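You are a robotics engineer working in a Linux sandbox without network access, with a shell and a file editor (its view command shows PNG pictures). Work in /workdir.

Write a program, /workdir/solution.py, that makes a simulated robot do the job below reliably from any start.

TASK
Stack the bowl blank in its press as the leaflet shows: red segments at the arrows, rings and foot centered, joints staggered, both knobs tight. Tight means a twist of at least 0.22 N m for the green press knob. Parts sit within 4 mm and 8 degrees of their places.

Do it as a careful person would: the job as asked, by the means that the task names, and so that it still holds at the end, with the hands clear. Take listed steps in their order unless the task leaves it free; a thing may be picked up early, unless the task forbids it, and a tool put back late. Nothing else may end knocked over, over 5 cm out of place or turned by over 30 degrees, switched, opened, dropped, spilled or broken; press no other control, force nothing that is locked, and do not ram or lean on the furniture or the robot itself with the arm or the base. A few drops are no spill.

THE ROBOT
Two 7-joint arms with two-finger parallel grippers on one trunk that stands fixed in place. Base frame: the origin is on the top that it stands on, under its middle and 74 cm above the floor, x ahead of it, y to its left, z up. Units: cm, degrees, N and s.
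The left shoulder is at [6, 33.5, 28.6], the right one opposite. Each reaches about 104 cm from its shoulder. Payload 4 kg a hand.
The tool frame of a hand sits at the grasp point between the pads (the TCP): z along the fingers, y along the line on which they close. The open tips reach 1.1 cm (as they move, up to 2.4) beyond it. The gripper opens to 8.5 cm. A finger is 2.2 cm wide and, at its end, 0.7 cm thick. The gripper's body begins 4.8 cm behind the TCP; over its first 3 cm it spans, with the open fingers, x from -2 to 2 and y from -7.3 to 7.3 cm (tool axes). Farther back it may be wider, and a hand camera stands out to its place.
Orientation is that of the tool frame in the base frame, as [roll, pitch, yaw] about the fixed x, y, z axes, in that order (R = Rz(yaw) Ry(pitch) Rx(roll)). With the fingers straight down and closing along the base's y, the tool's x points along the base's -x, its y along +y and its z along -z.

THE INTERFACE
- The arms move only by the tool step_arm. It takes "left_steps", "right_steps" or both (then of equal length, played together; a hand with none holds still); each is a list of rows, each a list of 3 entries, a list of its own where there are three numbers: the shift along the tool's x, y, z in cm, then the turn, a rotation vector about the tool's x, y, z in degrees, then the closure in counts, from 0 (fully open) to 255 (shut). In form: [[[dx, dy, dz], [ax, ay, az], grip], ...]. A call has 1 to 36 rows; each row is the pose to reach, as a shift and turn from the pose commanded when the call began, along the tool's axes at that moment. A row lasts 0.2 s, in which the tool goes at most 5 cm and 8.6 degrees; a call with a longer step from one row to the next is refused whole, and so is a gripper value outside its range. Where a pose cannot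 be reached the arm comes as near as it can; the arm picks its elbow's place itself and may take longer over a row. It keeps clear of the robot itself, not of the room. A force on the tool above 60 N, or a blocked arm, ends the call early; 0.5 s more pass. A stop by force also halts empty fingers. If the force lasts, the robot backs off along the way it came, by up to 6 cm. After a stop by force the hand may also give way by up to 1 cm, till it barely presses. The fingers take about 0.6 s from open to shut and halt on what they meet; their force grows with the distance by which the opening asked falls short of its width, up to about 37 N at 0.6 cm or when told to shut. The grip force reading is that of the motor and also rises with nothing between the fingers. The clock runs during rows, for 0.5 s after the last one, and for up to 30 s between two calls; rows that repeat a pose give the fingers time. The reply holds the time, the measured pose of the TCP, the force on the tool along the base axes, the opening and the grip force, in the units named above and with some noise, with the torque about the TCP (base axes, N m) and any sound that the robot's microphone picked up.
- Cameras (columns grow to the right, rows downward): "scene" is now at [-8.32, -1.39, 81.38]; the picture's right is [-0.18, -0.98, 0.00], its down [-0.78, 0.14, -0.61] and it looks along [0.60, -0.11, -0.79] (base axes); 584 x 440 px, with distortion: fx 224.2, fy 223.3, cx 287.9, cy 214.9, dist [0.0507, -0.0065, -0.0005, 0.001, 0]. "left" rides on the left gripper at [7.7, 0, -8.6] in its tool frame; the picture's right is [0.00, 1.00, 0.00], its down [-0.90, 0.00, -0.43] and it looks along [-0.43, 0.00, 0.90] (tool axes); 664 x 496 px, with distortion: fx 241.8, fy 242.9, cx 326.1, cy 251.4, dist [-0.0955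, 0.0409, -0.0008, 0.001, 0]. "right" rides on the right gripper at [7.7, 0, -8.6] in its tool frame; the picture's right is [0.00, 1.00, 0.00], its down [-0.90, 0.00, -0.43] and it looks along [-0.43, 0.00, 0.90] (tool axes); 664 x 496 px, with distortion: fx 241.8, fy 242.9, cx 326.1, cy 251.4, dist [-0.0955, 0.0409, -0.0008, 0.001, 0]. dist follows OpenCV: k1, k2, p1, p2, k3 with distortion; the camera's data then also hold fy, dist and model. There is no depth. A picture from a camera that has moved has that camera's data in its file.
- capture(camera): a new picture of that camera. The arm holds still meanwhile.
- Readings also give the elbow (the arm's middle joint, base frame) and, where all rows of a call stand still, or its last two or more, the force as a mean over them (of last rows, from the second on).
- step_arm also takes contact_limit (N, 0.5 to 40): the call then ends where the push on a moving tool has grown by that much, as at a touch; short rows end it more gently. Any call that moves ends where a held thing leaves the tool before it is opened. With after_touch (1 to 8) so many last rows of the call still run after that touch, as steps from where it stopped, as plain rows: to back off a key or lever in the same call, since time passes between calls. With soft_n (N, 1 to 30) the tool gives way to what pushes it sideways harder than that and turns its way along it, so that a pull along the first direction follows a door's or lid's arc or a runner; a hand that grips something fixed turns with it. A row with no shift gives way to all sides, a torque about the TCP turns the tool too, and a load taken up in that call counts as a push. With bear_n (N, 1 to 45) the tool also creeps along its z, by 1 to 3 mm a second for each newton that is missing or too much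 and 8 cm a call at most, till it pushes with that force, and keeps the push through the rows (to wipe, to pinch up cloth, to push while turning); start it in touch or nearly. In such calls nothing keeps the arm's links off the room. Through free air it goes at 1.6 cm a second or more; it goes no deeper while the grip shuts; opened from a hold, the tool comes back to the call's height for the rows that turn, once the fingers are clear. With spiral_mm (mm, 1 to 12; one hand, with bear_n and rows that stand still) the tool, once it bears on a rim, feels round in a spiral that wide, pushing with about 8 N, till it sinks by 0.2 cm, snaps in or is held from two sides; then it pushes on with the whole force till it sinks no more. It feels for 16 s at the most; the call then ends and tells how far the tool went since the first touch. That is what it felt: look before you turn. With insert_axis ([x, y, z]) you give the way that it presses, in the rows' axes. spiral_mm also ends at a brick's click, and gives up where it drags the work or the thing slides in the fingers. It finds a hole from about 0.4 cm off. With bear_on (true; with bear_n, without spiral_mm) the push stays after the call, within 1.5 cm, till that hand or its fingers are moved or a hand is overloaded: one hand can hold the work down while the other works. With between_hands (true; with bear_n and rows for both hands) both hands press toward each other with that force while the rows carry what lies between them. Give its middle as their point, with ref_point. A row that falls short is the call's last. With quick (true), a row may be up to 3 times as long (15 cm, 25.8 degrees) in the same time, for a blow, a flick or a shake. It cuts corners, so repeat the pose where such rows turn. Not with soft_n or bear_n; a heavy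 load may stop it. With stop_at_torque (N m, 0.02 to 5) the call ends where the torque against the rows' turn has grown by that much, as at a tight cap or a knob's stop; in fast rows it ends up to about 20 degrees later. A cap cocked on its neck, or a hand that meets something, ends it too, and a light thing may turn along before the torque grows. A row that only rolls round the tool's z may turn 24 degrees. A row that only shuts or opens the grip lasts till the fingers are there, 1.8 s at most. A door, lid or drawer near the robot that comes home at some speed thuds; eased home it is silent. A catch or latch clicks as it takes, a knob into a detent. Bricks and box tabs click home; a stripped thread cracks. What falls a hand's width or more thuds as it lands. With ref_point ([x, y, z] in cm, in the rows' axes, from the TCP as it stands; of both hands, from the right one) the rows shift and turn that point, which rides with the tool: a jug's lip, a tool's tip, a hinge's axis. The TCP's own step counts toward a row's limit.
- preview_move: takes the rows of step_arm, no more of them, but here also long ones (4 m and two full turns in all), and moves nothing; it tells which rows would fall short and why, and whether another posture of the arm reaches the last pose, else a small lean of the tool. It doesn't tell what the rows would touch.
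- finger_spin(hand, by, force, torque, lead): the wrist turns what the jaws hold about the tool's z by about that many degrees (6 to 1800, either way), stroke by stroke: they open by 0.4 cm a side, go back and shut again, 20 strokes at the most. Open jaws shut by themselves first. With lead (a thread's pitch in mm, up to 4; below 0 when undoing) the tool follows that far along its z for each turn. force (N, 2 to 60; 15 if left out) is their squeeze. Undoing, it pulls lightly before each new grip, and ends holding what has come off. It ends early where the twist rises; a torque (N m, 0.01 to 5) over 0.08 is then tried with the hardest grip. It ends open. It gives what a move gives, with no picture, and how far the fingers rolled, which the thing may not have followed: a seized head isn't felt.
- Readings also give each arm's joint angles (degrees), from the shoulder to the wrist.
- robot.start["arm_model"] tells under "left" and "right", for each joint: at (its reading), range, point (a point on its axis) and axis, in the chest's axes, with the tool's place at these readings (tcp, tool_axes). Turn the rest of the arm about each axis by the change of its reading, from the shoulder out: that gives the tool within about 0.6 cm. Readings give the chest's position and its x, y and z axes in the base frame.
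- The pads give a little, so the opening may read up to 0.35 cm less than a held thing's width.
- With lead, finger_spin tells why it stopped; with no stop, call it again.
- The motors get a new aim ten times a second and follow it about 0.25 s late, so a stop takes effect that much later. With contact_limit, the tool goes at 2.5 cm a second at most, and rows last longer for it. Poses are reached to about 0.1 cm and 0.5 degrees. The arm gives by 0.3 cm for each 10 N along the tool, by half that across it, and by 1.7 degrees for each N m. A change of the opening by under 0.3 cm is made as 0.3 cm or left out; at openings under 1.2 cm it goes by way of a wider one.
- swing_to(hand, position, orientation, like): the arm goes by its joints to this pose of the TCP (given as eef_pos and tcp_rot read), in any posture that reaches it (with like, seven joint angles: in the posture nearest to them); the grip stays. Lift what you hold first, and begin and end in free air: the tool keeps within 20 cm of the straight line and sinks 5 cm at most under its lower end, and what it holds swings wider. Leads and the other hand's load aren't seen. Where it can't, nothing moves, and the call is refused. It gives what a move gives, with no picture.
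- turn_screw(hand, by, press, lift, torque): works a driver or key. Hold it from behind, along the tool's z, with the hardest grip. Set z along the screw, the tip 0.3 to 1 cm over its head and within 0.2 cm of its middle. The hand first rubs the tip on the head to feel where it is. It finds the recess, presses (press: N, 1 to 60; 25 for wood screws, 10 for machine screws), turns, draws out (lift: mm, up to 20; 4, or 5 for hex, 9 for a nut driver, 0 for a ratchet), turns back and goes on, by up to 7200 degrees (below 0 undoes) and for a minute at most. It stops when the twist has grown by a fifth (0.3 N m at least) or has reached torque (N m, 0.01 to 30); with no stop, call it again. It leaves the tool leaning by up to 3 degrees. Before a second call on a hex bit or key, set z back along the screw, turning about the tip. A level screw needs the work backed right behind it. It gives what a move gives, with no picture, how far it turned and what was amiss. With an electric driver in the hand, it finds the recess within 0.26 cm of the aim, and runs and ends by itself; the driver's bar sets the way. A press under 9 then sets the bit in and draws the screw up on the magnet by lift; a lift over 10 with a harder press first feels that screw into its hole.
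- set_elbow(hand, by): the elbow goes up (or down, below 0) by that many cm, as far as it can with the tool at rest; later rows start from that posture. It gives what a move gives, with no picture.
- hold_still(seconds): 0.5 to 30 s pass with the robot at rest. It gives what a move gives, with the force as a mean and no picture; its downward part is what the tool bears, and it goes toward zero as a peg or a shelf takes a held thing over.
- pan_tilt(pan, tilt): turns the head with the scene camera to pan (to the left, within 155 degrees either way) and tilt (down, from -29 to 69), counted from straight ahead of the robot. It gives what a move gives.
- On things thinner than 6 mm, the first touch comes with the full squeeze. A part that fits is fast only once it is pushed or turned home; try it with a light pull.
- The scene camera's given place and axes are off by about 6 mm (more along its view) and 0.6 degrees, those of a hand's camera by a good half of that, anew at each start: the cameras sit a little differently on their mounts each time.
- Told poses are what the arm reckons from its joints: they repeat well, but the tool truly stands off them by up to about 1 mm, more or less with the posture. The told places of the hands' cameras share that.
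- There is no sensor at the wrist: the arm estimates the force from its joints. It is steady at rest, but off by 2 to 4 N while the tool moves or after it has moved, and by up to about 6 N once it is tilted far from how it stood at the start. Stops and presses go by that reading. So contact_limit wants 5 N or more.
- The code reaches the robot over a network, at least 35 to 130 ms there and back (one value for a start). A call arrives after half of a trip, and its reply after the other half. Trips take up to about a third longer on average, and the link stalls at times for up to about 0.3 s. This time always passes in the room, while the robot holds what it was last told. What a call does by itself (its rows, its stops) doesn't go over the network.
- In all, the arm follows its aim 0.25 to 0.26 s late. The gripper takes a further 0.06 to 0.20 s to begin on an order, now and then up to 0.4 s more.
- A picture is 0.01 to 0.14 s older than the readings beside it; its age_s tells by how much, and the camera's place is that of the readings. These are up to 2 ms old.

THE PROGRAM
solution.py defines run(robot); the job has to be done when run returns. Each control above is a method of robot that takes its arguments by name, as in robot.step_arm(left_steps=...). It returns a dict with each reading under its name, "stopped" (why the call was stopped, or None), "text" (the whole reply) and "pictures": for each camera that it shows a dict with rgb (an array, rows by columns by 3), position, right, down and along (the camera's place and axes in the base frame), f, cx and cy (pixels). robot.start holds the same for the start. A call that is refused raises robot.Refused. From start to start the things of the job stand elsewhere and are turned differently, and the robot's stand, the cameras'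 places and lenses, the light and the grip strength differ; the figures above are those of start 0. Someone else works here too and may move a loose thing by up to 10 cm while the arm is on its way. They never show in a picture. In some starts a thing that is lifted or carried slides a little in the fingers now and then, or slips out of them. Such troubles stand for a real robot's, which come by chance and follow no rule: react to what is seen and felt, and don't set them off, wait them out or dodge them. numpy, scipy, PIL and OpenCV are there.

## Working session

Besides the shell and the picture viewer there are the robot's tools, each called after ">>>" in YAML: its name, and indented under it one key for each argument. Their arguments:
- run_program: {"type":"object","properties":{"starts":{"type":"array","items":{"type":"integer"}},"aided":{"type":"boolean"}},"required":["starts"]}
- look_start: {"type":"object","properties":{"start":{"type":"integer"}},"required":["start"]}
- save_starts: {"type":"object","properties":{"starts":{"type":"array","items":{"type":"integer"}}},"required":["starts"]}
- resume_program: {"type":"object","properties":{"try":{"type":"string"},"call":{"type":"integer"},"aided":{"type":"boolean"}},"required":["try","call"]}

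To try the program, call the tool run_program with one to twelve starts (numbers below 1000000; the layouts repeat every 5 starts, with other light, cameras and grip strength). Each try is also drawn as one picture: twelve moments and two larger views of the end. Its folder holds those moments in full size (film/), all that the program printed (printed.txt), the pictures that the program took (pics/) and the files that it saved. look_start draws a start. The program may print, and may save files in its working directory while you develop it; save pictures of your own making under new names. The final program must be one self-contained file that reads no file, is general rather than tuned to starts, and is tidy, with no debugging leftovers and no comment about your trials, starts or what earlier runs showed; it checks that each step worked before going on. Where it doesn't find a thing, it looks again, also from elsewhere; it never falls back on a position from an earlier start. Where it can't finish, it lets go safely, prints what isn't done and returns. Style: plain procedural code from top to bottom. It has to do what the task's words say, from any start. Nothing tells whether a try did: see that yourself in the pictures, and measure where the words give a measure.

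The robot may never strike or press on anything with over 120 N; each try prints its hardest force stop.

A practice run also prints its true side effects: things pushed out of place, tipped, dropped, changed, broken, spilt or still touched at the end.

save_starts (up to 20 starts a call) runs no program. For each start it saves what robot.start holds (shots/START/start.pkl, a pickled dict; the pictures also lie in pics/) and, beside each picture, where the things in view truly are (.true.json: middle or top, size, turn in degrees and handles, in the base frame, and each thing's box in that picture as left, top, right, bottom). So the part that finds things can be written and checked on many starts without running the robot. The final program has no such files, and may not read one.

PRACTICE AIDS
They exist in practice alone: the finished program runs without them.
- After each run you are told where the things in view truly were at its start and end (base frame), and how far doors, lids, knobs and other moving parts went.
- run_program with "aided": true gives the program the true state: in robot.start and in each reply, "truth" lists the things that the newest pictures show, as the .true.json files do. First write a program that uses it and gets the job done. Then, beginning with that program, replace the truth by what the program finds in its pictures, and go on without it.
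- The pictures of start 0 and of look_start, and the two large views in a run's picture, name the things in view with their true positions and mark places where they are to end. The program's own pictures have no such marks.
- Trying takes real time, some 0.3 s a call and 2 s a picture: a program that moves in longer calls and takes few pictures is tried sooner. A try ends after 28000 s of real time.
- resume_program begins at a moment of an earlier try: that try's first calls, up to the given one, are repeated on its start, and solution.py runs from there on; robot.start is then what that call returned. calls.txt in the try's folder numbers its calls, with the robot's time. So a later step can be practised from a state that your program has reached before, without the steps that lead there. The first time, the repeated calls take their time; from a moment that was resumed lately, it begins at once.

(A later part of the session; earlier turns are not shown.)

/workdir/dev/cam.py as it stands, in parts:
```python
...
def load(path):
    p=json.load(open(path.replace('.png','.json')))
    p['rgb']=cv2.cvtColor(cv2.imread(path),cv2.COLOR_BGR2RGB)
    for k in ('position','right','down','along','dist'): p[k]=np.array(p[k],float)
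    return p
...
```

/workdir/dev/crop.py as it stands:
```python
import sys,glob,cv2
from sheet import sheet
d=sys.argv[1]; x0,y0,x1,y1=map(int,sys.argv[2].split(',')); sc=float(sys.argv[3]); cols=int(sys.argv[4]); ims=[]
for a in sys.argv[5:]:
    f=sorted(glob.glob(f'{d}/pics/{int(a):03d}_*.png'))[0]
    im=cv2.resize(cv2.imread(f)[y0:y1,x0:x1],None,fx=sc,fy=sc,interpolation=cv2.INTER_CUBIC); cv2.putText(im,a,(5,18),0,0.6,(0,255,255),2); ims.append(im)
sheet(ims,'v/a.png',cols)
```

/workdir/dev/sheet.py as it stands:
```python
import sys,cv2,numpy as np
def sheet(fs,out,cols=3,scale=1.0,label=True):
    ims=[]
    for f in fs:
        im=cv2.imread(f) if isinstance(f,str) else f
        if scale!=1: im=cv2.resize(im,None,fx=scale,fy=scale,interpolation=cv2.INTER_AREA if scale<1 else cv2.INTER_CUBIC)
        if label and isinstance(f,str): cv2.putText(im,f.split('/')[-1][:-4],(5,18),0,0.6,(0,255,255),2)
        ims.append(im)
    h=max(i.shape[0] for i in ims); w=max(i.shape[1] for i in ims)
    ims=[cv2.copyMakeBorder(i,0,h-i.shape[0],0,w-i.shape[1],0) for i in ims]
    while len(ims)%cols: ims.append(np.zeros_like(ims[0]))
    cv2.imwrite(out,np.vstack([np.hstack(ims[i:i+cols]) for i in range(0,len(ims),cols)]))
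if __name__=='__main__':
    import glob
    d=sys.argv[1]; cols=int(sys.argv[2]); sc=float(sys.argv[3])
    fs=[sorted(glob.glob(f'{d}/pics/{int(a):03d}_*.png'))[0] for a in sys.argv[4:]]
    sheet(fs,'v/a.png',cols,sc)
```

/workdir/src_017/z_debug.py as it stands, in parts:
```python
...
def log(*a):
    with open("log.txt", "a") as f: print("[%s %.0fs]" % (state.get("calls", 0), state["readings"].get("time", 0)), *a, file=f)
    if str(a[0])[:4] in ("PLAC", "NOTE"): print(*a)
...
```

View /workdir/runs/017_start10/film.png

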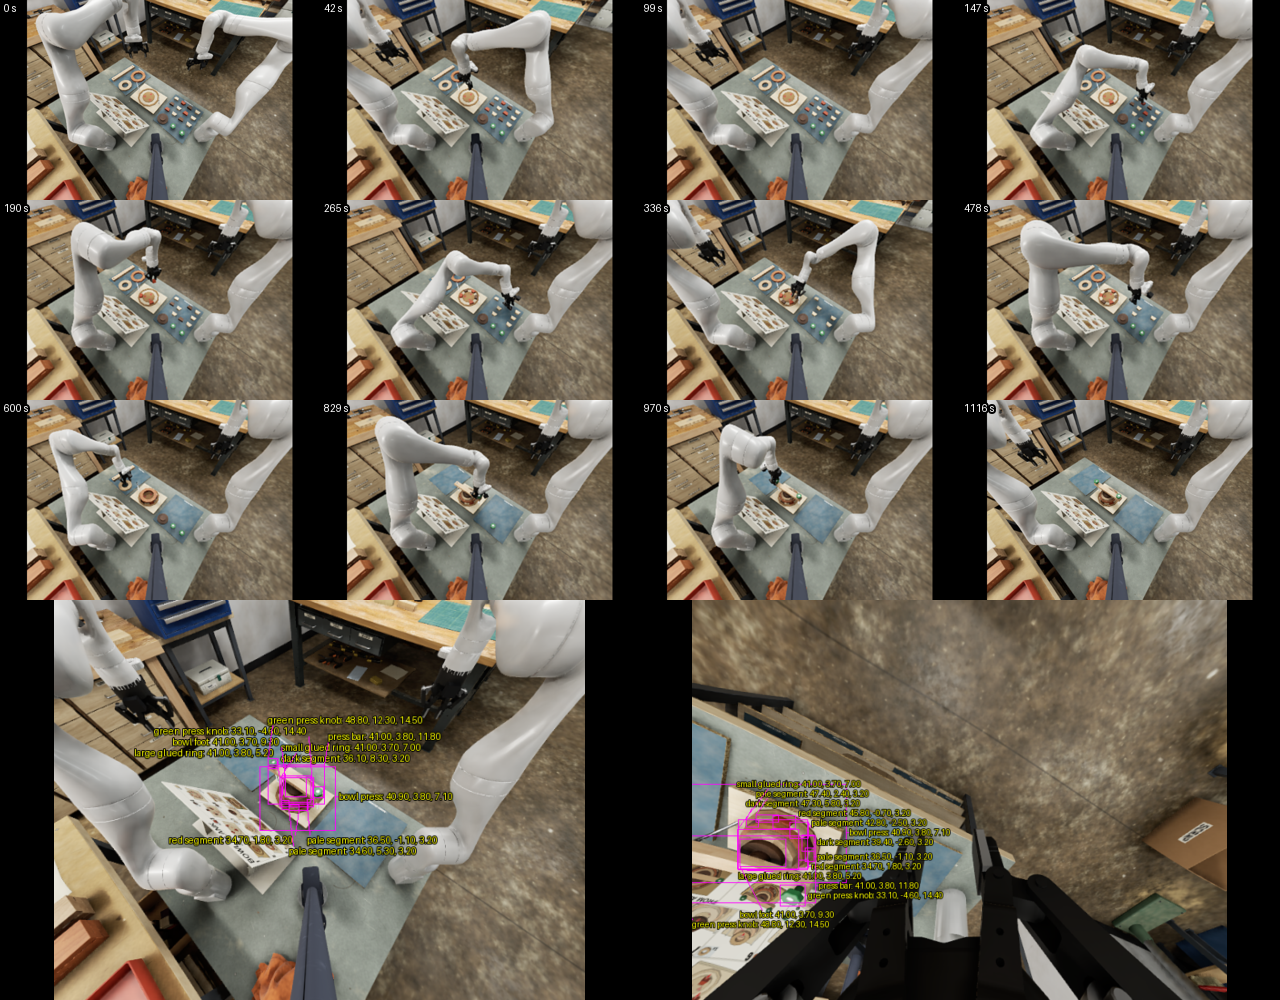

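```bash
cd /workdir; ls runs; grep -l finger_spin runs/*/calls.txt; grep -h finger_spin runs/*/calls.txt | head -20 | cut -c1-200; for d in $(grep -l finger_spin runs/*/calls.txt); do grep -h -i "spin\|rolled" $(dirname $d)/printed.txt $(dirname $d)/log.txt 2>/dev/null | head -12 | cut -c1-330; done
```

```text
002_start1
003_start0
004_start0
005_start0
006_start0
007_start0
008_start0
009_start0
010_start0
011_start0
012_start0
013_start0
014_start0
015_start0
016_start1
016_start2
016_start3
016_start4
016_start6
016_start7
017_start10
017_start11
017_start12
017_start13
017_start14
017_start17
017_start8
017_start9
runs/010_start0/calls.txt
runs/011_start0/calls.txt
runs/012_start0/calls.txt
runs/014_start0/calls.txt
361 638.9 s finger_spin
363 705.1 s finger_spin
365 774.7 s finger_spin
367 843.0 s finger_spin
395 898.4 s finger_spin
397 900.5 s finger_spin
399 902.7 s finger_spin
401 904.9 s finger_spin
365 689.4 s finger_spin
367 706.0 s finger_spin
389 811.0 s finger_spin
391 881.1 s finger_spin
393 950.9 s finger_spin
395 1016.5 s finger_spin
365 689.4 s finger_spin
367 706.0 s finger_spin
389 735.0 s finger_spin
391 737.4 s finger_spin
393 739.7 s finger_spin
395 742.1 s finger_spin
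fingers rolled: 360.0
strokes: 3 {'stopped': None, 'time': 638.9, 'chest position': [-0.02, -0.0, 28.59], 'chest axes': [[1.0, 0.0, 0.0], [0.0, 1.0, 0.0], [0.0, 0.0, 1.0]], 'head pan, tilt': [-10.2, 52.6], 'fingers rolled': 360.0, 'strokes': 3}
fingers rolled: 720.0
strokes: 6 {'stopped': None, 'time': 705.1, 'chest position': [-0.02, -0.0, 28.59], 'chest axes': [[1.0, 0.0, 0.0], [0.0, 1.0, 0.0], [0.0, 0.0, 1.0]], 'head pan, tilt': [-10.2, 52.6], 'fingers rolled': 720.0, 'strokes': 6}
fingers rolled: 641.0
strokes: 6 {'stopped': None, 'time': 774.7, 'chest position': [-0.02, -0.0, 28.59], 'chest axes': [[1.0, 0.0, 0.0], [0.0, 1.0, 0.0], [0.0, 0.0, 1.0]], 'head pan, tilt': [-10.2, 52.6], 'fingers rolled': 641.0, 'strokes': 6}
fingers rolled: 720.0
strokes: 5 {'stopped': None, 'time': 843.0, 'chest position': [-0.02, -0.0, 28.59], 'chest axes': [[1.0, 0.0, 0.0], [0.0, 1.0, 0.0], [0.0, 0.0, 1.0]], 'head pan, tilt': [-10.2, 52.6], 'fingers rolled': 720.0, 'strokes': 5}
fingers rolled: 250.0
stopped: the grip shut on nothing {'stopped': 'the grip shut on nothing', 'time': 898.4, 'chest position': [-0.02, -0.0, 28.59], 'chest axes': [[1.0, 0.0, 0.0], [0.0, 1.0, 0.0], [0.0, 0.0, 1.0]], 'head pan, tilt': [-10.2, 52.6], 'heard': 'thud', 'fingers rolled': 250.0, 'strokes': 2}
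fingers rolled: 0.0
stopped: the jaws are shut, and hold nothing {'stopped': 'the jaws are shut, and hold nothing', 'time': 900.5, 'chest position': [-0.02, -0.0, 28.59], 'chest axes': [[1.0, 0.0, 0.0], [0.0, 1.0, 0.0], [0.0, 0.0, 1.0]], 'head pan, tilt': [-10.2, 52.6], 'fingers rolled': 0.0, 'strokes': 0}
[365 689s] {'stopped': None, 'time': 689.4, 'left_eef_pos': [48.81, 12.12, 17.4], 'left_tcp_rot': [178.9, -0.7, -102.0], 'left_contact_force': [-3.0, -0.7, -1.2], 'left_mean force': [-3.07, -0.97, -1.07], 'left_ft_torque': [0.15, -0.5, -0.01], 'left_width': 5.68, 'left_gripper_force': 0.0, 'left_joint angles': [8.1, 33.5, -27.1,
[367 706s] {'stopped': 'the twist at the wrist rose to the torque asked for', 'time': 706.0, 'left_eef_pos': [48.78, 12.13, 17.37], 'left_tcp_rot': [179.6, -1.2, 177.0], 'left_contact_force': [-2.2, -1.3, -1.9], 'left_mean force': [-2.02, -1.38, -1.98], 'left_ft_torque': [0.4, -0.49, -0.17], 'left_width': 5.68, 'left_gripper_for
[389 811s] {'stopped': None, 'time': 811.0, 'left_eef_pos': [33.23, -4.88, 17.52], 'left_tcp_rot': [-179.9, 0.3, -168.5], 'left_contact_force': [-2.6, -1.1, -0.3], 'left_mean force': [-2.53, -1.15, -0.51], 'left_ft_torque': [0.21, -0.37, -0.13], 'left_width': 5.68, 'left_gripper_force': 0.0, 'left_joint angles': [25.1, 37.2, -47
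[391 881s] {'stopped': None, 'time': 881.1, 'left_eef_pos': [33.25, -4.83, 17.38], 'left_tcp_rot': [-179.8, 0.5, -168.6], 'left_contact_force': [-0.1, -1.1, -2.2], 'left_mean force': [-0.42, -1.73, -2.17], 'left_ft_torque': [0.29, -0.11, 0.06], 'left_width': 5.68, 'left_gripper_force': 0.0, 'left_joint angles': [24.9, 37.3, -47.
[393 951s] {'stopped': None, 'time': 950.9, 'left_eef_pos': [33.2, -4.82, 17.38], 'left_tcp_rot': [179.4, -0.8, -45.9], 'left_contact_force': [-2.0, -1.5, -2.4], 'left_mean force': [-2.04, -1.49, -2.45], 'left_ft_torque': [0.27, -0.3, -0.16], 'left_width': 5.68, 'left_gripper_force': 0.2, 'left_joint angles': [43.7, 29.3, -15.1,
[395 1016s] {'stopped': 'the twist at the wrist rose to the torque asked for', 'time': 1016.5, 'left_eef_pos': [33.14, -4.85, 17.24], 'left_tcp_rot': [-179.7, -0.7, -125.6], 'left_contact_force': [-0.7, -2.3, -3.3], 'left_mean force': [-0.71, -2.45, -3.3], 'left_ft_torque': [0.38, -0.15, -0.03], 'left_width': 5.68, 'left_gripper
[361 683s] {'stopped': None, 'time': 682.6, 'left_eef_pos': [48.76, 12.11, 17.38], 'left_tcp_rot': [179.0, 0.0, 128.4], 'left_contact_force': [-2.2, -1.0, -3.1], 'left_mean force': [-2.35, -1.08, -3.53], 'left_ft_torque': [0.24, -0.42, -0.01], 'left_width': 5.68, 'left_gripper_force': 0.0, 'left_joint angles': [-6.6, 42.4, -57.2
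[363 745s] {'stopped': None, 'time': 744.9, 'left_eef_pos': [48.74, 12.2, 17.12], 'left_tcp_rot': [179.3, 0.2, 127.9], 'left_contact_force': [-1.2, -1.2, -2.4], 'left_mean force': [-1.42, -1.07, -2.39], 'left_ft_torque': [0.25, -0.27, -0.14], 'left_width': 5.68, 'left_gripper_force': 0.1, 'left_joint angles': [-8.6, 44.7, -61.4,
[365 807s] {'stopped': None, 'time': 806.8, 'left_eef_pos': [48.84, 12.26, 16.92], 'left_tcp_rot': [-179.6, 0.4, 127.6], 'left_contact_force': [-3.1, -1.5, -2.5], 'left_mean force': [-2.52, -2.08, -2.3], 'left_ft_torque': [0.37, -0.54, -0.09], 'left_width': 5.68, 'left_gripper_force': 0.2, 'left_joint angles': [-9.4, 45.4, -62.0
[367 868s] {'stopped': None, 'time': 867.9, 'left_eef_pos': [48.85, 12.13, 16.77], 'left_tcp_rot': [179.9, -0.3, 127.3], 'left_contact_force': [-0.3, -1.8, -4.3], 'left_mean force': [-0.98, -2.1, -3.78], 'left_ft_torque': [0.37, -0.08, -0.05], 'left_width': 5.68, 'left_gripper_force': 0.1, 'left_joint angles': [-8.3, 45.4, -61.1
[369 892s] {'stopped': 'the twist at the wrist rose to the torque asked for', 'time': 891.5, 'left_eef_pos': [48.79, 12.18, 16.83], 'left_tcp_rot': [-179.9, -0.4, -33.4], 'left_contact_force': [-1.8, -1.5, -1.1], 'left_mean force': [-1.7, -1.82, -1.39], 'left_ft_torque': [0.33, -0.29, -0.05], 'left_width': 5.64, 'left_gripper_fo
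[478 1059s] {'stopped': 'the twist at the wrist rose to the torque asked for', 'time': 1059.0, 'left_eef_pos': [32.53, -4.18, 17.45], 'left_tcp_rot': [-179.6, -0.4, -26.7], 'left_contact_force': [-1.3, -2.9, -2.5], 'left_mean force': [-1.15, -2.72, -2.77], 'left_ft_torque': [0.48, -0.32, -0.01], 'left_width': 5.68, 'left_gripper
[480 1074s] {'stopped': 'the twist at the wrist rose to the torque asked for', 'time': 1074.5, 'left_eef_pos': [32.52, -4.14, 17.46], 'left_tcp_rot': [179.7, -0.5, -4.6], 'left_contact_force': [-1.4, -1.5, -1.8], 'left_mean force': [-1.44, -1.41, -1.85], 'left_ft_torque': [0.32, -0.27, -0.12], 'left_width': 5.68, 'left_gripper_f
[482 1087s] {'stopped': 'the twist at the wrist rose to the torque asked for', 'time': 1087.3, 'left_eef_pos': [32.54, -4.14, 17.46], 'left_tcp_rot': [179.7, -0.7, -12.8], 'left_contact_force': [-0.1, -2.3, -1.1], 'left_mean force': [-0.03, -2.25, -1.1], 'left_ft_torque': [0.39, -0.1, -0.05], 'left_width': 5.68, 'left_gripper_fo
[484 1099s] {'stopped': 'the twist at the wrist rose to the torque asked for', 'time': 1099.3, 'left_eef_pos': [32.57, -4.16, 17.47], 'left_tcp_rot': [179.7, -0.7, -14.7], 'left_contact_force': [-1.6, -1.9, -3.8], 'left_mean force': [-1.56, -2.01, -3.66], 'left_ft_torque': [0.28, -0.36, -0.09], 'left_width': 5.68, 'left_gripper_
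[486 1111s] {'stopped': 'the twist at the wrist rose to the torque asked for', 'time': 1111.4, 'left_eef_pos': [32.63, -4.2, 17.48], 'left_tcp_rot': [179.7, -0.6, -16.6], 'left_contact_force': [-1.8, -4.2, -2.4], 'left_mean force': [-1.7, -3.93, -2.18], 'left_ft_torque': [0.72, -0.36, -0.14], 'left_width': 5.68, 'left_gripper_fo
[488 1124s] {'stopped': 'the twist at the wrist rose to the torque asked for', 'time': 1123.5, 'left_eef_pos': [32.67, -4.21, 17.5], 'left_tcp_rot': [179.7, -0.7, -18.9], 'left_contact_force': [0.1, -1.8, -1.9], 'left_mean force': [0.32, -1.74, -1.89], 'left_ft_torque': [0.35, 0.01, -0.09], 'left_width': 5.68, 'left_gripper_forc
[490 1136s] {'stopped': 'the twist at the wrist rose to the torque asked for', 'time': 1135.6, 'left_eef_pos': [32.72, -4.22, 17.54], 'left_tcp_rot': [179.6, -0.7, -21.5], 'left_contact_force': [-2.8, -3.4, -1.2], 'left_mean force': [-2.69, -3.39, -1.35], 'left_ft_torque': [0.48, -0.56, -0.02], 'left_width': 5.68, 'left_gripper_
```

```bash
cd /workdir; awk -F'[][ ]' '$2>=523 && $2<=586' runs/017_start10/log.txt | grep -v "look\|press" | sed -e 's/ j \[.*el [0-9.]*//' | cut -c1-230
```

```text
[523 1003s] knob seen (11.53 -0.03 13.06 | yaw 46.6 lean 0.3) 0.96
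[524 1004s]   move l [48.7  12.21 20.3 ] h34 err [-0.03 -0.02 -0.03  0.05  0.16  0.12] F [-2.1  1.8  2.3] w 5.16  
[525 1007s]   move l [48.75 12.26 15.86] h34 err [ 0.02 -0.01 -0.02 -0.03 -0.14  0.12] F [-1.7  1.1  1.1] w 5.16 {'contact_limit': 12} 
[526 1008s]   move l [48.76 12.25 15.86] h34 err [-0.01  0.02 -0.02 -0.02 -0.09  0.08] F [-1.2  1.5  2.2] w 3.76  
[527 1012s]   move l [48.76 12.25 15.84] h-20 err [-0.01  0.02  0.   -0.01 -0.16 40.58] F [-2.5  1.7  2.9] w 3.8 {'stop_at_torque': 0.45} stopped in row 11 (left hand): the torque grew by the amount asked; the commanded pose is no
[528 1013s]   move l [48.75 12.27 15.84] h19 err [-0. -0.  0. -0. -0.  1.] F [-2.6  1.4  3.2] w 3.8  
[529 1015s]    twist 0.08
[530 1016s]   move l [48.75 12.27 15.84] h18 err [-0.   -0.    0.   -0.01 -0.    1.2 ] F [-1.4  0.4  1.9] w 3.8  
[531 1017s]    twist 0.22
[532 1018s]   move l [48.75 12.27 15.84] h17 err [-0.   -0.01  0.   -0.01 -0.    1.1 ] F [-1.9  0.6  2.9] w 3.8  
[533 1020s]    twist 0.14
[534 1020s]   move l [48.75 12.27 15.84] h16 err [-0.   -0.01  0.   -0.01 -0.    0.9 ] F [-0.7  0.7  0.7] w 3.8  
[535 1022s]    twist 0.10
[536 1023s]   move l [48.75 12.27 15.84] h15 err [-0.   -0.01  0.   -0.02 -0.01  1.1 ] F [-0.9 -0.3  0.3] w 3.8  
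[537 1024s]    twist 0.08
[538 1025s]   move l [48.75 12.27 15.84] h14 err [-0.   -0.01  0.   -0.02 -0.01  1.1 ] F [-1.4  0.  -0.1] w 3.8  
[539 1027s]    twist 0.20
[540 1028s]   move l [48.75 12.27 15.84] h13 err [ 0.01 -0.01  0.   -0.02 -0.01  1.  ] F [-2.1  0.6  1.4] w 3.8  
[541 1029s]    twist 0.16
[542 1030s]   move l [48.75 12.27 15.84] h12 err [ 0.01 -0.01  0.   -0.03 -0.01  1.  ] F [-3.1  0.3  3.2] w 3.8  
[543 1032s]    twist 0.13
[543 1032s] tighten 21.422382039074307 False 0.13
[544 1035s]   move l [48.75 12.27 15.82] h-42 err [ 0.01 -0.01  0.02 -0.17  0.05 46.2 ] F [-1.8  2.6  3.4] w 3.8 {'stop_at_torque': 0.45} stopped in row 7 (left hand): the torque grew by the amount asked; the commanded pose is now
[545 1036s]   move l [48.76 12.26 15.84] h4 err [-0.  -0.   0.  -0.  -0.   0.8] F [-0.3  1.5  2. ] w 3.8  
[546 1037s]    twist 0.37
[547 1038s]   move l [48.76 12.26 15.84] h3 err [-0.  -0.   0.  -0.  -0.   1.1] F [-1.1  1.5  1.7] w 3.8  
[548 1040s]    twist 0.40
[549 1041s]   move l [48.76 12.26 15.84] h2 err [-0.   -0.    0.   -0.01 -0.    1.1 ] F [-1.7  0.8  2.1] w 3.8  
[550 1042s]    twist 0.30
[551 1043s]   move l [48.76 12.26 15.84] h1 err [-0.   -0.01  0.01 -0.01 -0.    1.  ] F [-1.5  0.4  1.9] w 3.8  
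[552 1045s]    twist 0.21
[553 1046s]   move l [48.76 12.26 15.84] h-0 err [-0.   -0.01  0.01 -0.01 -0.    0.9 ] F [-2.   1.7  3.5] w 3.8  
[554 1047s]    twist 0.24
[555 1048s]   move l [48.76 12.26 15.84] h-1 err [-0.   -0.01  0.01 -0.01 -0.    1.2 ] F [-1.5  1.5  2.9] w 3.8  
[556 1050s]    twist 0.21
[557 1050s]   move l [48.76 12.26 15.84] h-2 err [-0.   -0.01  0.01 -0.01 -0.    1.1 ] F [-1.8  2.9  3.4] w 3.8  
[558 1052s]    twist 0.38
[559 1053s]   move l [48.76 12.26 15.84] h-3 err [ 0.01 -0.01  0.01 -0.01 -0.    1.  ] F [-2.   2.3  2. ] w 3.8  
[560 1054s]    twist 0.38
[560 1054s] tighten 37.222418119879336 False 0.38
[561 1068s]   move l [48.76 12.26 15.82] h-57 err [ 0.02 -0.05 -0.01  0.21  0.13  1.6 ] F [-2.5  0.1  2.9] w 3.88 {'stop_at_torque': 0.45} 
[561 1068s] tighten 91.22239397320322 False 0.67
[562 1076s]   move l [48.76 12.26 15.8 ] h-111 err [ 0.02  0.04  0.   -0.21 -0.14  0.7 ] F [-0.8  2.3  1.9] w 4.0 {'stop_at_torque': 0.45} 
[562 1076s] tighten 145.2224645303142 False 0.27999999999999997
[563 1079s]   move l [48.76 12.26 15.79] h-126 err [ 0.02  0.02  0.02 -0.29  0.05  2.08] F [-2.  -0.2  1.7] w 3.8 {'stop_at_torque': 0.45} stopped in row 10 (left hand): the torque grew by the amount asked; the commanded pose is n
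[564 1080s]   move l [48.78 12.28 15.81] h-125 err [-0.01  0.02  0.    0.19  0.11  1.  ] F [-4.2  3.1  1.5] w 3.8  
[565 1082s]    twist 0.26
[566 1082s]   move l [48.78 12.28 15.81] h-126 err [-0.01  0.03 -0.03  0.25  0.2   1.3 ] F [-1.4  3.   2.3] w 3.8  
[567 1084s]    twist 0.50
[567 1084s] tighten 159.92173286371886 True 0.5
[568 1085s]   move l [48.78 12.3  15.77] h-125 err [ 0.   -0.01 -0.01 -0.02  0.14  0.1 ] F [-0.4  2.9  1.2] w 5.16  
[569 1087s]   move l [48.78 12.3  21.27] h-125 err [-0.02  0.07  0.1  -0.51 -0.37 -0.7 ] F [-1.2  1.8  2.1] w 5.16  
[569 1087s]   travel left cost 0.3 turn 151 False 0 25 [ 63.  26.  13.  92.  -6.  62. -74.]
[570 1092s]   move l [33.07 -4.61 20.3 ] h25 err [-0.12 -0.01  0.01 -0.05 -0.13 -0.12] F [-0.7  1.7  3. ] w 5.16  
[571 1092s] knob seen (-11.53 -0.01 12.96 | yaw -0.1 lean 0.5) 0.95
[572 1094s]   move l [33.03 -4.62 20.3 ] h47 err [-0.01  0.07  0.01 -0.19 -0.03 -0.25] F [-0.5  1.7  1.8] w 5.16  
[573 1096s]   move l [33.22 -4.65 15.76] h47 err [-0.07  0.05 -0.05 -0.14 -0.   -0.45] F [0.2 0.8 3.1] w 5.16 {'contact_limit': 12} 
[574 1098s]   move l [33.2  -4.64 15.75] h47 err [-0.06  0.    0.1  -0.17 -0.08 -0.23] F [-2.   2.7  8. ] w 3.8  
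[575 1099s]   move l [33.2  -4.64 15.73] h-7 err [-0.05  0.01  0.11 -0.13  0.18 53.07] F [-0.1  0.9  4.2] w 3.8 {'stop_at_torque': 0.45} stopped in row 3 (left hand): the torque grew by the amount asked; the commanded pose is now 
[576 1100s]   move l [33.15 -4.63 15.84] h45 err [-0.02  0.01 -0.01  0.07  0.08  1.1 ] F [ 0.4 -0.5  1. ] w 3.8  
[577 1101s]    twist 0.34
[578 1102s]   move l [33.15 -4.63 15.84] h44 err [-0.06  0.02 -0.03  0.14  0.15  1.6 ] F [-2.5  0.8  2.6] w 3.8  
[579 1104s]    twist 0.40
[580 1105s]   move l [33.15 -4.63 15.84] h43 err [-0.08  0.04 -0.02  0.29  0.29  1.7 ] F [-5.9  2.4  2.5] w 3.84  
[581 1106s]    twist 0.16
[582 1107s]   move l [33.15 -4.63 15.84] h42 err [-0.09  0.04 -0.03  0.22  0.22  1.7 ] F [-5.9  2.3  3.5] w 3.84  
[583 1109s]    twist 0.52
[583 1109s] tighten 4.933786005844269 True 0.52
[584 1110s]   move l [33.05 -4.58 15.8 ] h43 err [ 0.01  0.   -0.01 -0.    0.    0.1 ] F [-0.7  1.1  2.5] w 5.2  
[585 1112s]   move l [33.05 -4.58 21.3 ] h43 err [ 0.07 -0.05  0.1   0.07 -0.07 -0.9 ] F [-1.6  1.4  2.2] w 5.2  
[585 1112s]   travel left cost 0.6 turn -28 False 0 18 [  2.  23.  28.  74. -11.  86.  10.]
[586 1116s]   move l [51.17 45.5  34.  ] h15 err [ 0.33 -0.14  0.04 -0.12 -0.34 -0.5 ] F [-2.6  0.9  1.9] w 5.2  
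```

```bash
cd /workdir; cat > dev/tw.py <<'E'
import re,sys
for n in sys.argv[1:]:
    print('==',n); L=open(f'/workdir/runs/{n}/log.txt').read().split('\n'); last=None; out=[]
    for l in L:
        m=re.search(r'move . .* h(-?\d+) err \[(.*?)\] F \[(.*?)\] w ([\d.]+)',l)
        if m: last=(m[1],float(m[2].split()[5]),m[4],'STOP' if 'stopped' in l else '')
        if '   twist' in l: out.append('%.1f/%s/%s'%(last[1],l.split()[-1],last[2]))
        elif 'tighten' in l:
            if out: print('    ',' '.join(out)); out=[]
            p=l.split(); print('  turned %.0f %s T %.2f'%(float(p[3]),p[4],float(p[5])),last)
        elif 'knob seen' in l: print(l[:90])
E
python3 dev/tw.py 017_start11 017_start13 | tail -52; grep -h "force" runs/017_start1[013]/printed.txt | head
```

```text
[651 1198s] knob seen (11.49 -0.03 13.23 | yaw 36.3 lean 0.0) 0.86
[674 1231s] knob seen (-11.53 0.01 13.71 | yaw 19.9 lean 0.1) 0.95
[715 1311s] knob seen (-11.57 -0.05 13.24 | yaw 0.0 lean 0.3) 0.92
[736 1350s] knob seen (-11.54 0.00 13.04 | yaw 19.6 lean 0.1) 0.94
[742 1359s] knob seen (-11.52 0.01 12.98 | yaw 39.1 lean 0.1) 0.93
[746 1366s] knob seen (-11.53 -0.04 12.98 | yaw 39.0 lean 0.4) 0.99
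  turned 54 False T -0.05 ('-33', -0.1, '3.75', '')
  turned 108 False T -0.03 ('-87', 0.2, '3.75', '')
  turned 160 False T 0.06 ('-139', 0.0, '3.75', '')
[757 1405s] knob seen (11.53 -0.02 13.28 | yaw 36.6 lean 0.1) 0.98
  turned 54 False T 0.13 ('25', 0.23, '3.75', '')
  turned 108 False T 0.17 ('-29', -0.07, '3.75', '')
  turned 160 False T 0.11 ('-81', -0.07, '3.75', '')
[767 1443s] knob seen (-11.53 -0.03 12.94 | yaw -1.1 lean 0.4) 0.93
  turned 54 False T -0.11 ('-13', 0.2, '3.75', '')
  turned 108 False T -0.05 ('-67', 0.4, '3.75', '')
  turned 160 False T 0.06 ('-119', 0.6, '3.75', '')
[777 1482s] knob seen (11.53 -0.02 13.23 | yaw 55.8 lean 0.3) 0.90
  turned 54 False T 0.12 ('-16', 0.48, '3.81', '')
  turned 108 False T 0.30 ('-70', 0.58, '3.81', '')
  turned 160 False T 0.48 ('-122', 0.78, '3.81', '')
[787 1526s] knob seen (-11.56 -0.03 12.90 | yaw 23.6 lean 0.5) 0.93
     0.9/0.38/3.81 1.1/0.34/3.81 1.0/0.37/3.81 0.9/0.28/3.81 1.1/0.28/3.81 0.9/0.30/3.81 1.0/0.25/3.81 1.0/0.16/3.81
  turned 9 False T 0.16 ('-3', 1.0, '3.81', '')
     0.8/0.33/3.81 1.1/0.46/3.81
  turned 11 True T 0.46 ('-6', 1.1, '3.81', '')
[816 1564s] knob seen (11.52 -0.02 13.17 | yaw 19.4 lean 0.6) 0.92
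     0.8/0.35/3.81 1.0/0.33/3.81 1.0/0.37/3.81 1.0/0.33/3.81 1.2/0.31/3.81 1.3/0.42/3.81 1.1/0.41/3.81 1.2/0.50/3.81
  turned 9 True T 0.50 ('52', 1.2, '3.81', '')
== 017_start13
[341 645s] knob seen (-11.52 -0.05 13.66 | yaw 20.4 lean 0.3) 0.96
[382 724s] knob seen (-11.53 -0.03 13.22 | yaw 0.6 lean 0.3) 0.97
[403 763s] knob seen (-11.54 -0.07 13.01 | yaw 19.7 lean 0.2) 0.94
[428 808s] knob seen (11.53 -0.05 13.67 | yaw 19.6 lean 0.2) 0.99
[469 890s] knob seen (11.52 -0.06 13.24 | yaw -0.8 lean 0.1) 0.98
[490 930s] knob seen (11.48 -0.06 13.06 | yaw 18.2 lean 0.1) 0.98
[496 941s] knob seen (11.53 -0.06 12.98 | yaw 38.2 lean 0.1) 0.97
[501 950s] knob seen (11.52 -0.08 12.88 | yaw 38.1 lean 0.5) 0.94
     0.7/0.26/3.8 0.9/0.21/3.8 0.8/0.04/3.8 0.9/0.06/3.8 1.0/0.27/3.8 0.9/0.12/3.8 1.0/0.18/3.8 0.8/0.20/3.8
  turned 51 False T 0.20 ('27', 0.8, '3.8', '')
     0.9/0.50/3.8
  turned 71 True T 0.50 ('7', 0.9, '3.8', '')
[528 999s] knob seen (-11.54 -0.08 13.01 | yaw 19.7 lean 0.4) 0.92
     0.5/0.03/3.77 0.7/0.27/3.77 0.7/0.32/3.77 0.8/0.09/3.77 0.9/-0.10/3.8 0.8/0.08/3.8 0.8/0.28/3.8 0.6/0.40/3.8
  turned 10 False T 0.40 ('-10', 0.6, '3.8', '')
     0.9/-0.12/3.8 0.9/0.08/3.8 1.0/0.26/3.8 0.9/-0.20/3.8 0.9/0.31/3.8 0.9/0.02/3.8 0.9/0.08/3.8 0.9/-0.09/3.8
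  turned 20 False T -0.09 ('-20', 0.9, '3.8', '')
     1.0/0.30/3.8 1.3/0.19/3.8 1.4/-0.21/3.8 1.2/0.02/3.8 1.3/0.42/3.8 1.2/0.21/3.8 1.4/0.44/3.8 1.2/0.51/3.8
  turned 29 True T 0.51 ('-29', 1.2, '3.8', '')
[586 1074s] knob seen (11.54 -0.05 12.91 | yaw 28.2 lean 0.6) 0.96
     1.0/0.38/3.8 1.4/0.19/3.8 1.6/0.08/3.8 1.8/0.65/3.8
  turned 5 True T 0.65 ('63', 1.8, '3.8', '')
```

```bash
cd /workdir; awk -F'[][ ]' '$2>=415' runs/017_start8/log.txt | grep -v "look\|press\|checks" | sed -e 's/ err \[[^]]*\] F \[[^]]*\]//' | cut -c1-200 | head -40; echo; grep -B3 -A0 "NOTE travel short" runs/017_start12/log.txt | sed -e 's/ err \[[^]]*\] F \[[^]]*\]//' | cut -c1-170 | sed -n '1,5p;38,46p'; grep -h "move r" runs/017_start12/log.txt | tail -2 | sed -e 's/ err \[[^]]*\] F \[[^]]*\]//' | cut -c1-170;  grep -h "elbow r" runs/017_start12/log.txt | tail -2 | cut -c1-170
```

```text
[415 793s]   move l [51.31 10.65 15.82] h58 w 5.15 j [ 38.  35.  19.  88. -12.  59. -74.] el 63.0 {'contact_limit': 12} 
[416 795s]   move l [51.3  10.64 15.82] h58 w 3.8 j [ 38.  35.  19.  88. -12.  59. -74.] el 63.0  
[417 798s]   move l [51.3  10.64 15.77] h-102 w 3.8 j [ 12.  37. -23.  86.  16.  60.  63.] el 62.3 {'stop_at_torque': 0.45} 
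[418 799s]   move l [51.3  10.64 15.77] h-102 w 5.15 j [ 12.  37. -23.  86.  16.  60.  63.] el 62.31  
[419 799s] knob seen (11.51 -0.02 13.00 | yaw 37.2 lean 0.0) 0.85
[420 800s]   move l [51.3  10.64 15.77] h-102 w 4.55 j [ 12.  37. -23.  86.  16.  60.  63.] el 62.31  
[421 802s]   move l [51.3  10.64 21.27] h-102 w 4.55 j [ 12.  34. -24.  82.  14.  68.  64.] el 63.79  
[421 802s]   try knob (13.29 -13.47 0.90 | yaw -15.1 lean 0.0) seat 0 ('left', 0, 0) cost 0.2 0.9 route 0.6
[422 802s] PLAN knob (13.29 -13.47 0.90 | yaw -15.1 lean 0.0) seat 0 ('left', 0, 0) cost 1.1 route 0.6 1
[422 802s]   travel left cost 0.5 turn 87 False 0 26 [ 77.  42.  -5. 101.   6.  37. -71.]
[423 807s]   move l [ 13.29 -13.47   8.7 ] h-15 w 5.15 j [ 77.  37.  -6.  99.   5.  44. -70.] el 62.21  
[424 807s]   floors 0.07 [0.08 0.07 0.08 0.12]
[424 807s] pick knob (13.27 -13.39 0.90 | yaw -17.4 lean 0.0) 0.12 moved [-0.02  0.07  0.  ]
[424 807s] NOTE not there knob (13.29 -13.47 0.90 | yaw -15.1 lean 0.0)
[425 807s]   travel left cost 0.5 turn -36 False 0 11 [ 81.  17. -11. 107.  24.  42. -55.]
[426 810s]   move l [ 13.29 -13.47  22.  ] h-51 w 5.15 j [ 80.  18. -11. 107.  24.  42. -54.] el 68.71  
[428 812s]   move l [  8.61 -17.22  22.  ] h-51 w 5.15 j [ 87.  22. -11. 100.  25.  47. -61.] el 67.6  
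[429 812s] found knob (8.26 -21.56 0.03 | yaw 38.4 lean 0.0) 0.97
[429 812s]   try knob (8.26 -21.56 0.00 | yaw -21.6 lean 0.0) seat 0 ('left', 0, 0) cost 5.2 0.8 route 0.4
[430 812s]   preview left hand would fall short: row 2, 3 (row 2: the arm would meet the other arm; short by 2.4 cm and 0.0 degrees; no clear posture reaches the last pose from here; it does with the 
[430 812s]   try knob (8.26 -21.56 0.00 | yaw -21.6 lean 0.0) seat 0 ('left', 0, 0) cost 5.2 0.8 route 0.4
[431 812s]   preview left hand would fall short: row 2, 3 (row 2: the arm would meet the other arm; short by 2.4 cm and 0.0 degrees; no clear posture reaches the last pose from here; it does with the 
[431 812s] NOTE no plan knob
[431 812s]   travel left cost 0.9 turn 66 True 0 31 [  6.  23.  34.  74. -13.  86.  12.]
[432 821s]   move l [51.09 45.51 34.  ] h15 w 5.15 j [  7.  23.  36.  75. -14.  86.  13.] el 67.11  
[433 822s]   elbow left 0.3 [  7.  23.  36.  75. -14.  86.  13.] meant [  2.  22.  28.  74. -11.  86.  10.] 
[434 822s]   travel left cost 0.7 turn -66 True 0 29 [ 82.  17.  -8. 107.  22.  42. -54.]
[435 829s]   move l [ 13.29 -13.47  22.  ] h-51 w 5.15 j [ 82.  18.  -8. 107.  23.  42. -54.] el 68.7  
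[437 830s]   move l [  8.61 -17.22  22.  ] h-51 w 5.15 j [ 89.  22.  -9. 100.  25.  46. -61.] el 67.61  
[438 830s] found knob (8.26 -21.56 0.03 | yaw 38.4 lean 0.0) 0.95
[438 830s]   try knob (8.26 -21.56 0.00 | yaw -21.6 lean 0.0) seat 0 ('left', 0, 0) cost 5.2 0.8 route 0.4
[439 830s]   preview left hand would fall short: row 2, 3 (row 2: the arm would meet the other arm; short by 2.2 cm and 0.0 degrees; no clear posture reaches the last pose from here; it does with the 
[439 830s]   try knob (8.26 -21.56 0.00 | yaw -21.6 lean 0.0) seat 0 ('left', 0, 0) cost 5.2 0.8 route 0.4
[440 830s]   preview left hand would fall short: row 2, 3 (row 2: the arm would meet the other arm; short by 2.2 cm and 0.0 degrees; no clear posture reaches the last pose from here; it does with the 
[440 830s] NOTE no plan knob
[440 830s]   travel left cost 1.1 turn 66 True 0 31 [  7.  23.  37.  74. -14.  86.  13.]
[441 839s]   move l [51.09 45.51 34.  ] h15 w 5.15 j [  6.  24.  35.  74. -14.  86.  12.] el 67.02  
[442 840s]   elbow left 0.3 [  6.  24.  35.  74. -14.  86.  12.] meant [  2.  23.  27.  74. -11.  86.   9.] 
[443 840s]   travel left cost 0.7 turn -66 True 0 29 [ 82.  17.  -9. 107.  23.  42. -54.]
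[444 847s]   move l [ 13.29 -13.47  22.  ] h-51 w 5.15 j [ 82.  17.  -8. 107.  22.  42. -53.] el 68.79  

[209 421s]   move l [ 14.81 -26.08   4.32] h-140 w 2.4 j [ 53.  55. -25.  87. -15.  33.  86.] el 53.1  
[209 421s]   travel left cost 1.8 turn 154 True 0 43 [ 83.  42.  40. 126.  12.   7. -79.]
[210 424s]   move l [34.71 -0.53 20.75] h13 w 2.4 j [ 60.  40. -20.  76. -10.  56.  71.] el 60.99  left hand out of reach, approached as far as the arm can: row 6 (row 6:
[210 424s] NOTE travel short left cost 1.8 left hand out of reach, approached as far as the arm can: row 6 (row 6: the arm would meet the other arm; short by 0.0 cm and 8
[210 424s]   travel left cost 1.7 turn 153 True 0 39 [ 83.  42.  40. 126.  12.   7. -79.]
[340 627s]   travel left cost 1.0 turn -0 True 3 9 [ 63.  52. -16.  84.  -9.  38.  74.]
[341 629s]   move l [ 14.49 -26.21  20.  ] h-140 w 3.81 j [ 62.  43. -32.  69.  22.  74.  47.] el 59.59  left hand out of reach, approached as far as the arm can: row 2 (
[341 629s] NOTE travel short left cost 1.0 left hand out of reach, approached as far as the arm can: row 2 (row 2: the arm would meet the other arm; short by 2.6 cm and 0
[341 629s]   travel left cost 1.0 turn -0 True 3 9 [ 63.  52. -16.  84.  -9.  38.  74.]
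[342 630s]   move l [ 14.49 -26.21  20.  ] h-140 w 3.81 j [ 62.  43. -32.  69.  22.  74.  47.] el 59.59  left hand out of reach, approached as far as the arm can: row 2 (
[342 630s] NOTE travel short left cost 1.0 left hand out of reach, approached as far as the arm can: row 2 (row 2: the arm would meet the other arm; short by 2.7 cm and 0
[179 368s]   move r [47.7   6.91  9.7 ] h-47 w 3.27 j [  73.   58.   23.   68.   20.   69. -115.] el 50.59  
[181 374s]   move r [ 51.26 -45.47  34.  ] h-15 w 3.27 j [-8. 22. 11. 73. -4. 86.  4.] el 67.6  
[162 339s]   elbow right 0.9 [  66.   26.   32.   97.  -16.   61. -163.] meant [  58.   25.   21.   97.  -10.   60. -168.] 
[169 350s]   elbow right 1.0 [  49.   22.   38.  122.   10.   73. -149.] meant [  42.   21.   28.  122.   12.   74. -153.] 
```

```bash
cd /workdir; python3 - <<'E'
import pickle,numpy as np
np.set_printoptions(suppress=True,precision=2)
s=pickle.load(open('shots/1/start.pkl','rb'))
m=s['arm_model']['right']
for k,v in m.items(): print(k,np.array(v).tolist())
E
python3 dev/crop.py runs/017_start8 0,0,664,496 1 2 $(ls runs/017_start8/pics | grep png | tail -2 | cut -c1-3 | sed 's/^0*//')
```

```text
at [-35.97, 30.97, -55.0, 91.16, 26.34, 71.76, 156.36]
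range [[-175.0, 175.0], [-126.0, 126.0], [-175.0, 175.0], [2.0, 145.0], [-175.0, 175.0], [-117.0, 117.0], [-175.0, 175.0]]
point [[6.0, -33.0, -12.83], [5.68, -33.43, 0.0], [14.07, -40.31, 18.04], [22.69, -46.11, 36.35], [40.68, -37.63, 30.1], [49.9, -33.58, 26.79], [49.9, -33.56, 10.05]]
axis [[0.0, 0.0, 1.0], [0.5874, 0.8093, 0.0], [-0.4165, 0.3023, -0.8574], [-0.2315, 0.8767, 0.4216], [-0.8705, -0.3802, 0.3125], [-0.4002, 0.9164, 0.0002], [-0.0004, -0.0003, 1.0]]
slides [False, False, False, False, False, False, False]
tcp [49.9, -33.56, -4.16]
tool_axes [[-1.0, 0.001, -0.0004], [0.001, 1.0, 0.0003], [0.0004, 0.0003, -1.0]]
```

```bash
cd /workdir; f(){ grep -v "look\|press\|checks\|  travel\|  try" | sed -e 's/ j \[[^]]*\] el [0-9.]*//' | cut -c1-210; }; awk -F'[][ ]' '$2>=72 && $2<=104' runs/017_start9/log.txt | f | head -30; echo; grep -n "found\|pick \|floors\|NOTE\|PLAN" runs/017_start17/log.txt | sed -n '19,50p' | cut -c1-150
```

```text
[72 177s]   move l [47.82 -0.82  5.45] h-137 err [-0.01 -0.   -0.03  0.22  0.22 -0.08] F [-0.3 -0.7  0.4] w 3.29  
[73 178s]   move l [47.82 -0.82  9.87] h-137 err [0.03 0.01 0.05 0.16 0.03 0.02] F [-1.1 -1.3 -1.1] w 3.31  
[74 178s] PLACED red segment 0.89 error [ 0.05 -0.04 -0.02  0.06  0.04  0.57]
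[75 178s]   preview left hand would fall short: row 6, 7, 8, 9 (row 6: joint 6, 7 at its end (1 is at the shoulder); short by 0.1 cm and 38.0 degrees; another posture of the arm reaches the last pose)
[75 178s] PLAN red segment (29.38 -14.09 0.90 | yaw 135.1 lean 0.0) seat 30 ('left', -90, 10) cost 3.0 route 1.5 1
[76 188s]   move l [ 29.23 -14.23  20.  ] h45 err [-0.04 -0.05  0.    0.28  0.   -0.02] F [-0.4 -0.9 -1.2] w 3.31  
[77 189s]   move l [ 29.23 -14.23  20.  ] h45 err [0.08 0.03 0.11 0.   0.   0.08] F [-0.1  0.5 -1.5] w 3.31  
[78 190s]   elbow left 2.4 [  81.   38.   22.   75.   -4.   72. -107.] meant [  76.   37.   12.   75.    2.   72. -111.] 
[79 192s]   move l [ 29.23 -14.23   8.17] h45 err [ 0.06 -0.04  0.06 -0.    0.14  0.1 ] F [ 0.7 -2.6 -0.5] w 3.31  
[80 192s] pick red segment (29.33 -14.16 0.90 | yaw 135.5 lean 0.0) 1.00 moved [-0.04 -0.08 -0.  ]
[81 192s]   move l [ 29.19 -14.31   6.67] h46 err [-0.08 -0.03  0.01 -0.    0.14 -0.29] F [ 0.7 -1.7 -0.5] w 3.31  
[82 194s]   move l [ 29.19 -14.31   4.25] h46 err [ 0.01 -0.03  0.69 -0.56 -0.14 -0.39] F [-0.1 -2.  -0.1] w 3.31 {'contact_limit': 10} stopped in row 5 (left hand): the force on the tool changed by as much as 
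[82 194s] NOTE grasp failed red segment
[83 195s]   move l [ 29.2  -14.34   4.94] h45 err [ 0.01  0.08 -0.03  0.56 -0.    0.47] F [ 0.2 -1.5 -0.1] w 3.31  
[84 196s]   move l [ 29.2  -14.34   9.36] h45 err [-0.01  0.   -0.06  0.56 -0.    0.47] F [ 0.9 -1.5 -0.6] w 3.31  
[86 201s]   move l [ 29.38 -14.09  22.  ] h-64 err [-0.07 -0.09 -0.04  0.22  0.   -0.1 ] F [ 0.6 -2.   0. ] w 3.31  
[88 202s]   move l [ 23.99 -16.72  22.  ] h-64 err [ 0.04 -0.01 -0.04  0.13 -0.04  0.1 ] F [-0.2 -1.3 -0.2] w 3.31  
[89 202s] found red segment (29.36 -14.08 0.87 | yaw 135.8 lean 0.1) 0.99
[90 202s] PLAN red segment (29.36 -14.08 0.90 | yaw 135.8 lean 0.0) seat 30 ('left', -90, 10) cost 2.7 route 0.8 1
[91 209s]   move l [ 29.22 -14.23   8.17] h46 err [ 0.   -0.03  0.03  0.07  0.07  0.08] F [ 0.1 -2.2  0.2] w 3.31  
[92 209s] pick red segment (29.34 -14.18 0.90 | yaw 135.7 lean 0.0) 1.00 moved [-0.03 -0.1  -0.  ]
[93 210s]   move l [ 29.19 -14.33   6.67] h46 err [-0.04  0.07 -0.06  0.07  0.07  0.22] F [-0.1 -0.9 -0.9] w 3.31  
[94 212s]   move l [ 29.19 -14.33   4.25] h46 err [-0.   -0.03  0.67 -0.35 -0.07  0.25] F [ 0.5 -0.9  0.9] w 3.29 {'contact_limit': 10} stopped in row 5 (left hand): the force on the tool changed by as much as 
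[94 212s] NOTE grasp failed red segment
[95 213s]   move l [ 29.19 -14.36   4.92] h46 err [-0.02  0.07  0.    0.49  0.07 -0.03] F [ 0.8 -1.6  0.5] w 3.31  
[96 214s]   move l [ 29.19 -14.36   9.34] h46 err [ 0.01  0.   -0.05  0.63  0.08 -0.01] F [-0.3 -2.  -1.3] w 3.29  
[98 218s]   move l [ 29.36 -14.08  22.  ] h-64 err [-0.02  0.03  0.05  0.3  -0.17 -0.32] F [ 0.1 -1.3 -0.6] w 3.31  
[100 220s]   move l [ 23.97 -16.71  22.  ] h-64 err [ 0.02 -0.02  0.02  0.23  0.22 -0.26] F [ 0.  -1.2 -0.7] w 3.31  
[101 220s] found red segment (29.39 -14.09 0.88 | yaw 135.8 lean 0.1) 0.99
[102 220s] PLAN red segment (29.39 -14.09 0.90 | yaw 135.8 lean 0.0) seat 30 ('left', -90, 10) cost 2.7 route 0.8 1

111:[51 137s] PLAN red segment (28.66 -12.75 0.90 | yaw 134.5 lean 0.0) seat 30 ('left', -90, 20) cost 2.5 route 1.5 2
115:[53 149s] pick red segment (28.76 -12.80 0.90 | yaw 134.9 lean 0.0) 1.00 moved [ 0.1  -0.05  0.  ]
118:[55 152s] NOTE grasp failed red segment
127:[62 159s] found red segment (30.87 -15.05 0.93 | yaw 131.1 lean 0.0) 0.99
129:[63 159s] PLAN red segment (33.04 -26.81 0.90 | yaw -48.3 lean 0.0) seat -90 ('left', -90, 30) cost 0.9 route 2.4 1
135:[67 172s] pick red segment (33.07 -26.85 0.90 | yaw -48.1 lean 0.0) 1.00 moved [ 0.04 -0.04  0.  ]
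156:[79 187s] NOTE no plan red segment
172:[91 213s] found red segment (30.82 -15.11 0.90 | yaw 131.4 lean 0.1) 0.99
174:[92 213s] PLAN red segment (30.82 -15.11 0.90 | yaw 131.4 lean 0.0) seat 30 ('left', -90, 20) cost 2.4 route 1.0 1
178:[94 220s] pick red segment (30.86 -15.11 0.91 | yaw 131.4 lean 0.0) 1.00 moved [0.05 0.   0.01]
181:[96 223s] NOTE grasp failed red segment
196:[108 238s] found red segment (30.90 -15.03 0.89 | yaw 131.4 lean 0.1) 0.93
198:[109 238s] PLAN red segment (30.90 -15.03 0.90 | yaw 131.4 lean 0.0) seat 30 ('left', -90, 20) cost 2.4 route 1.3 1
202:[111 248s] pick red segment (30.89 -15.10 0.90 | yaw 131.3 lean 0.0) 1.00 moved [-0.01 -0.06 -0.  ]
205:[113 251s] NOTE grasp failed red segment
214:[120 259s] found red segment (30.84 -15.06 0.90 | yaw 131.3 lean 0.0) 0.92
216:[121 259s] PLAN red segment (30.84 -15.06 0.90 | yaw 131.3 lean 0.0) seat 30 ('left', -90, 20) cost 2.5 route 1.2 1
220:[123 269s] pick red segment (30.86 -15.11 0.91 | yaw 131.3 lean 0.0) 1.00 moved [ 0.02 -0.06  0.01]
223:[125 271s] NOTE grasp failed red segment
232:[132 279s] found red segment (30.86 -15.06 0.91 | yaw 131.0 lean 0.0) 0.92
234:[133 279s] PLAN red segment (30.86 -15.06 0.90 | yaw 131.0 lean 0.0) seat 30 ('left', -90, 20) cost 2.5 route 1.2 1
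238:[135 286s] pick red segment (30.86 -15.13 0.90 | yaw 131.4 lean 0.0) 1.00 moved [ 0.   -0.07  0.  ]
241:[137 289s] NOTE grasp failed red segment
250:[144 296s] found red segment (30.84 -15.05 0.91 | yaw 131.1 lean 0.0) 0.95
252:[145 296s] PLAN red segment (30.84 -15.05 0.90 | yaw 131.1 lean 0.0) seat 30 ('left', -90, 20) cost 2.5 route 1.3 1
256:[147 304s] pick red segment (30.90 -15.11 0.90 | yaw 131.1 lean 0.0) 1.00 moved [ 0.06 -0.07  0.  ]
259:[149 307s] NOTE grasp failed red segment
```

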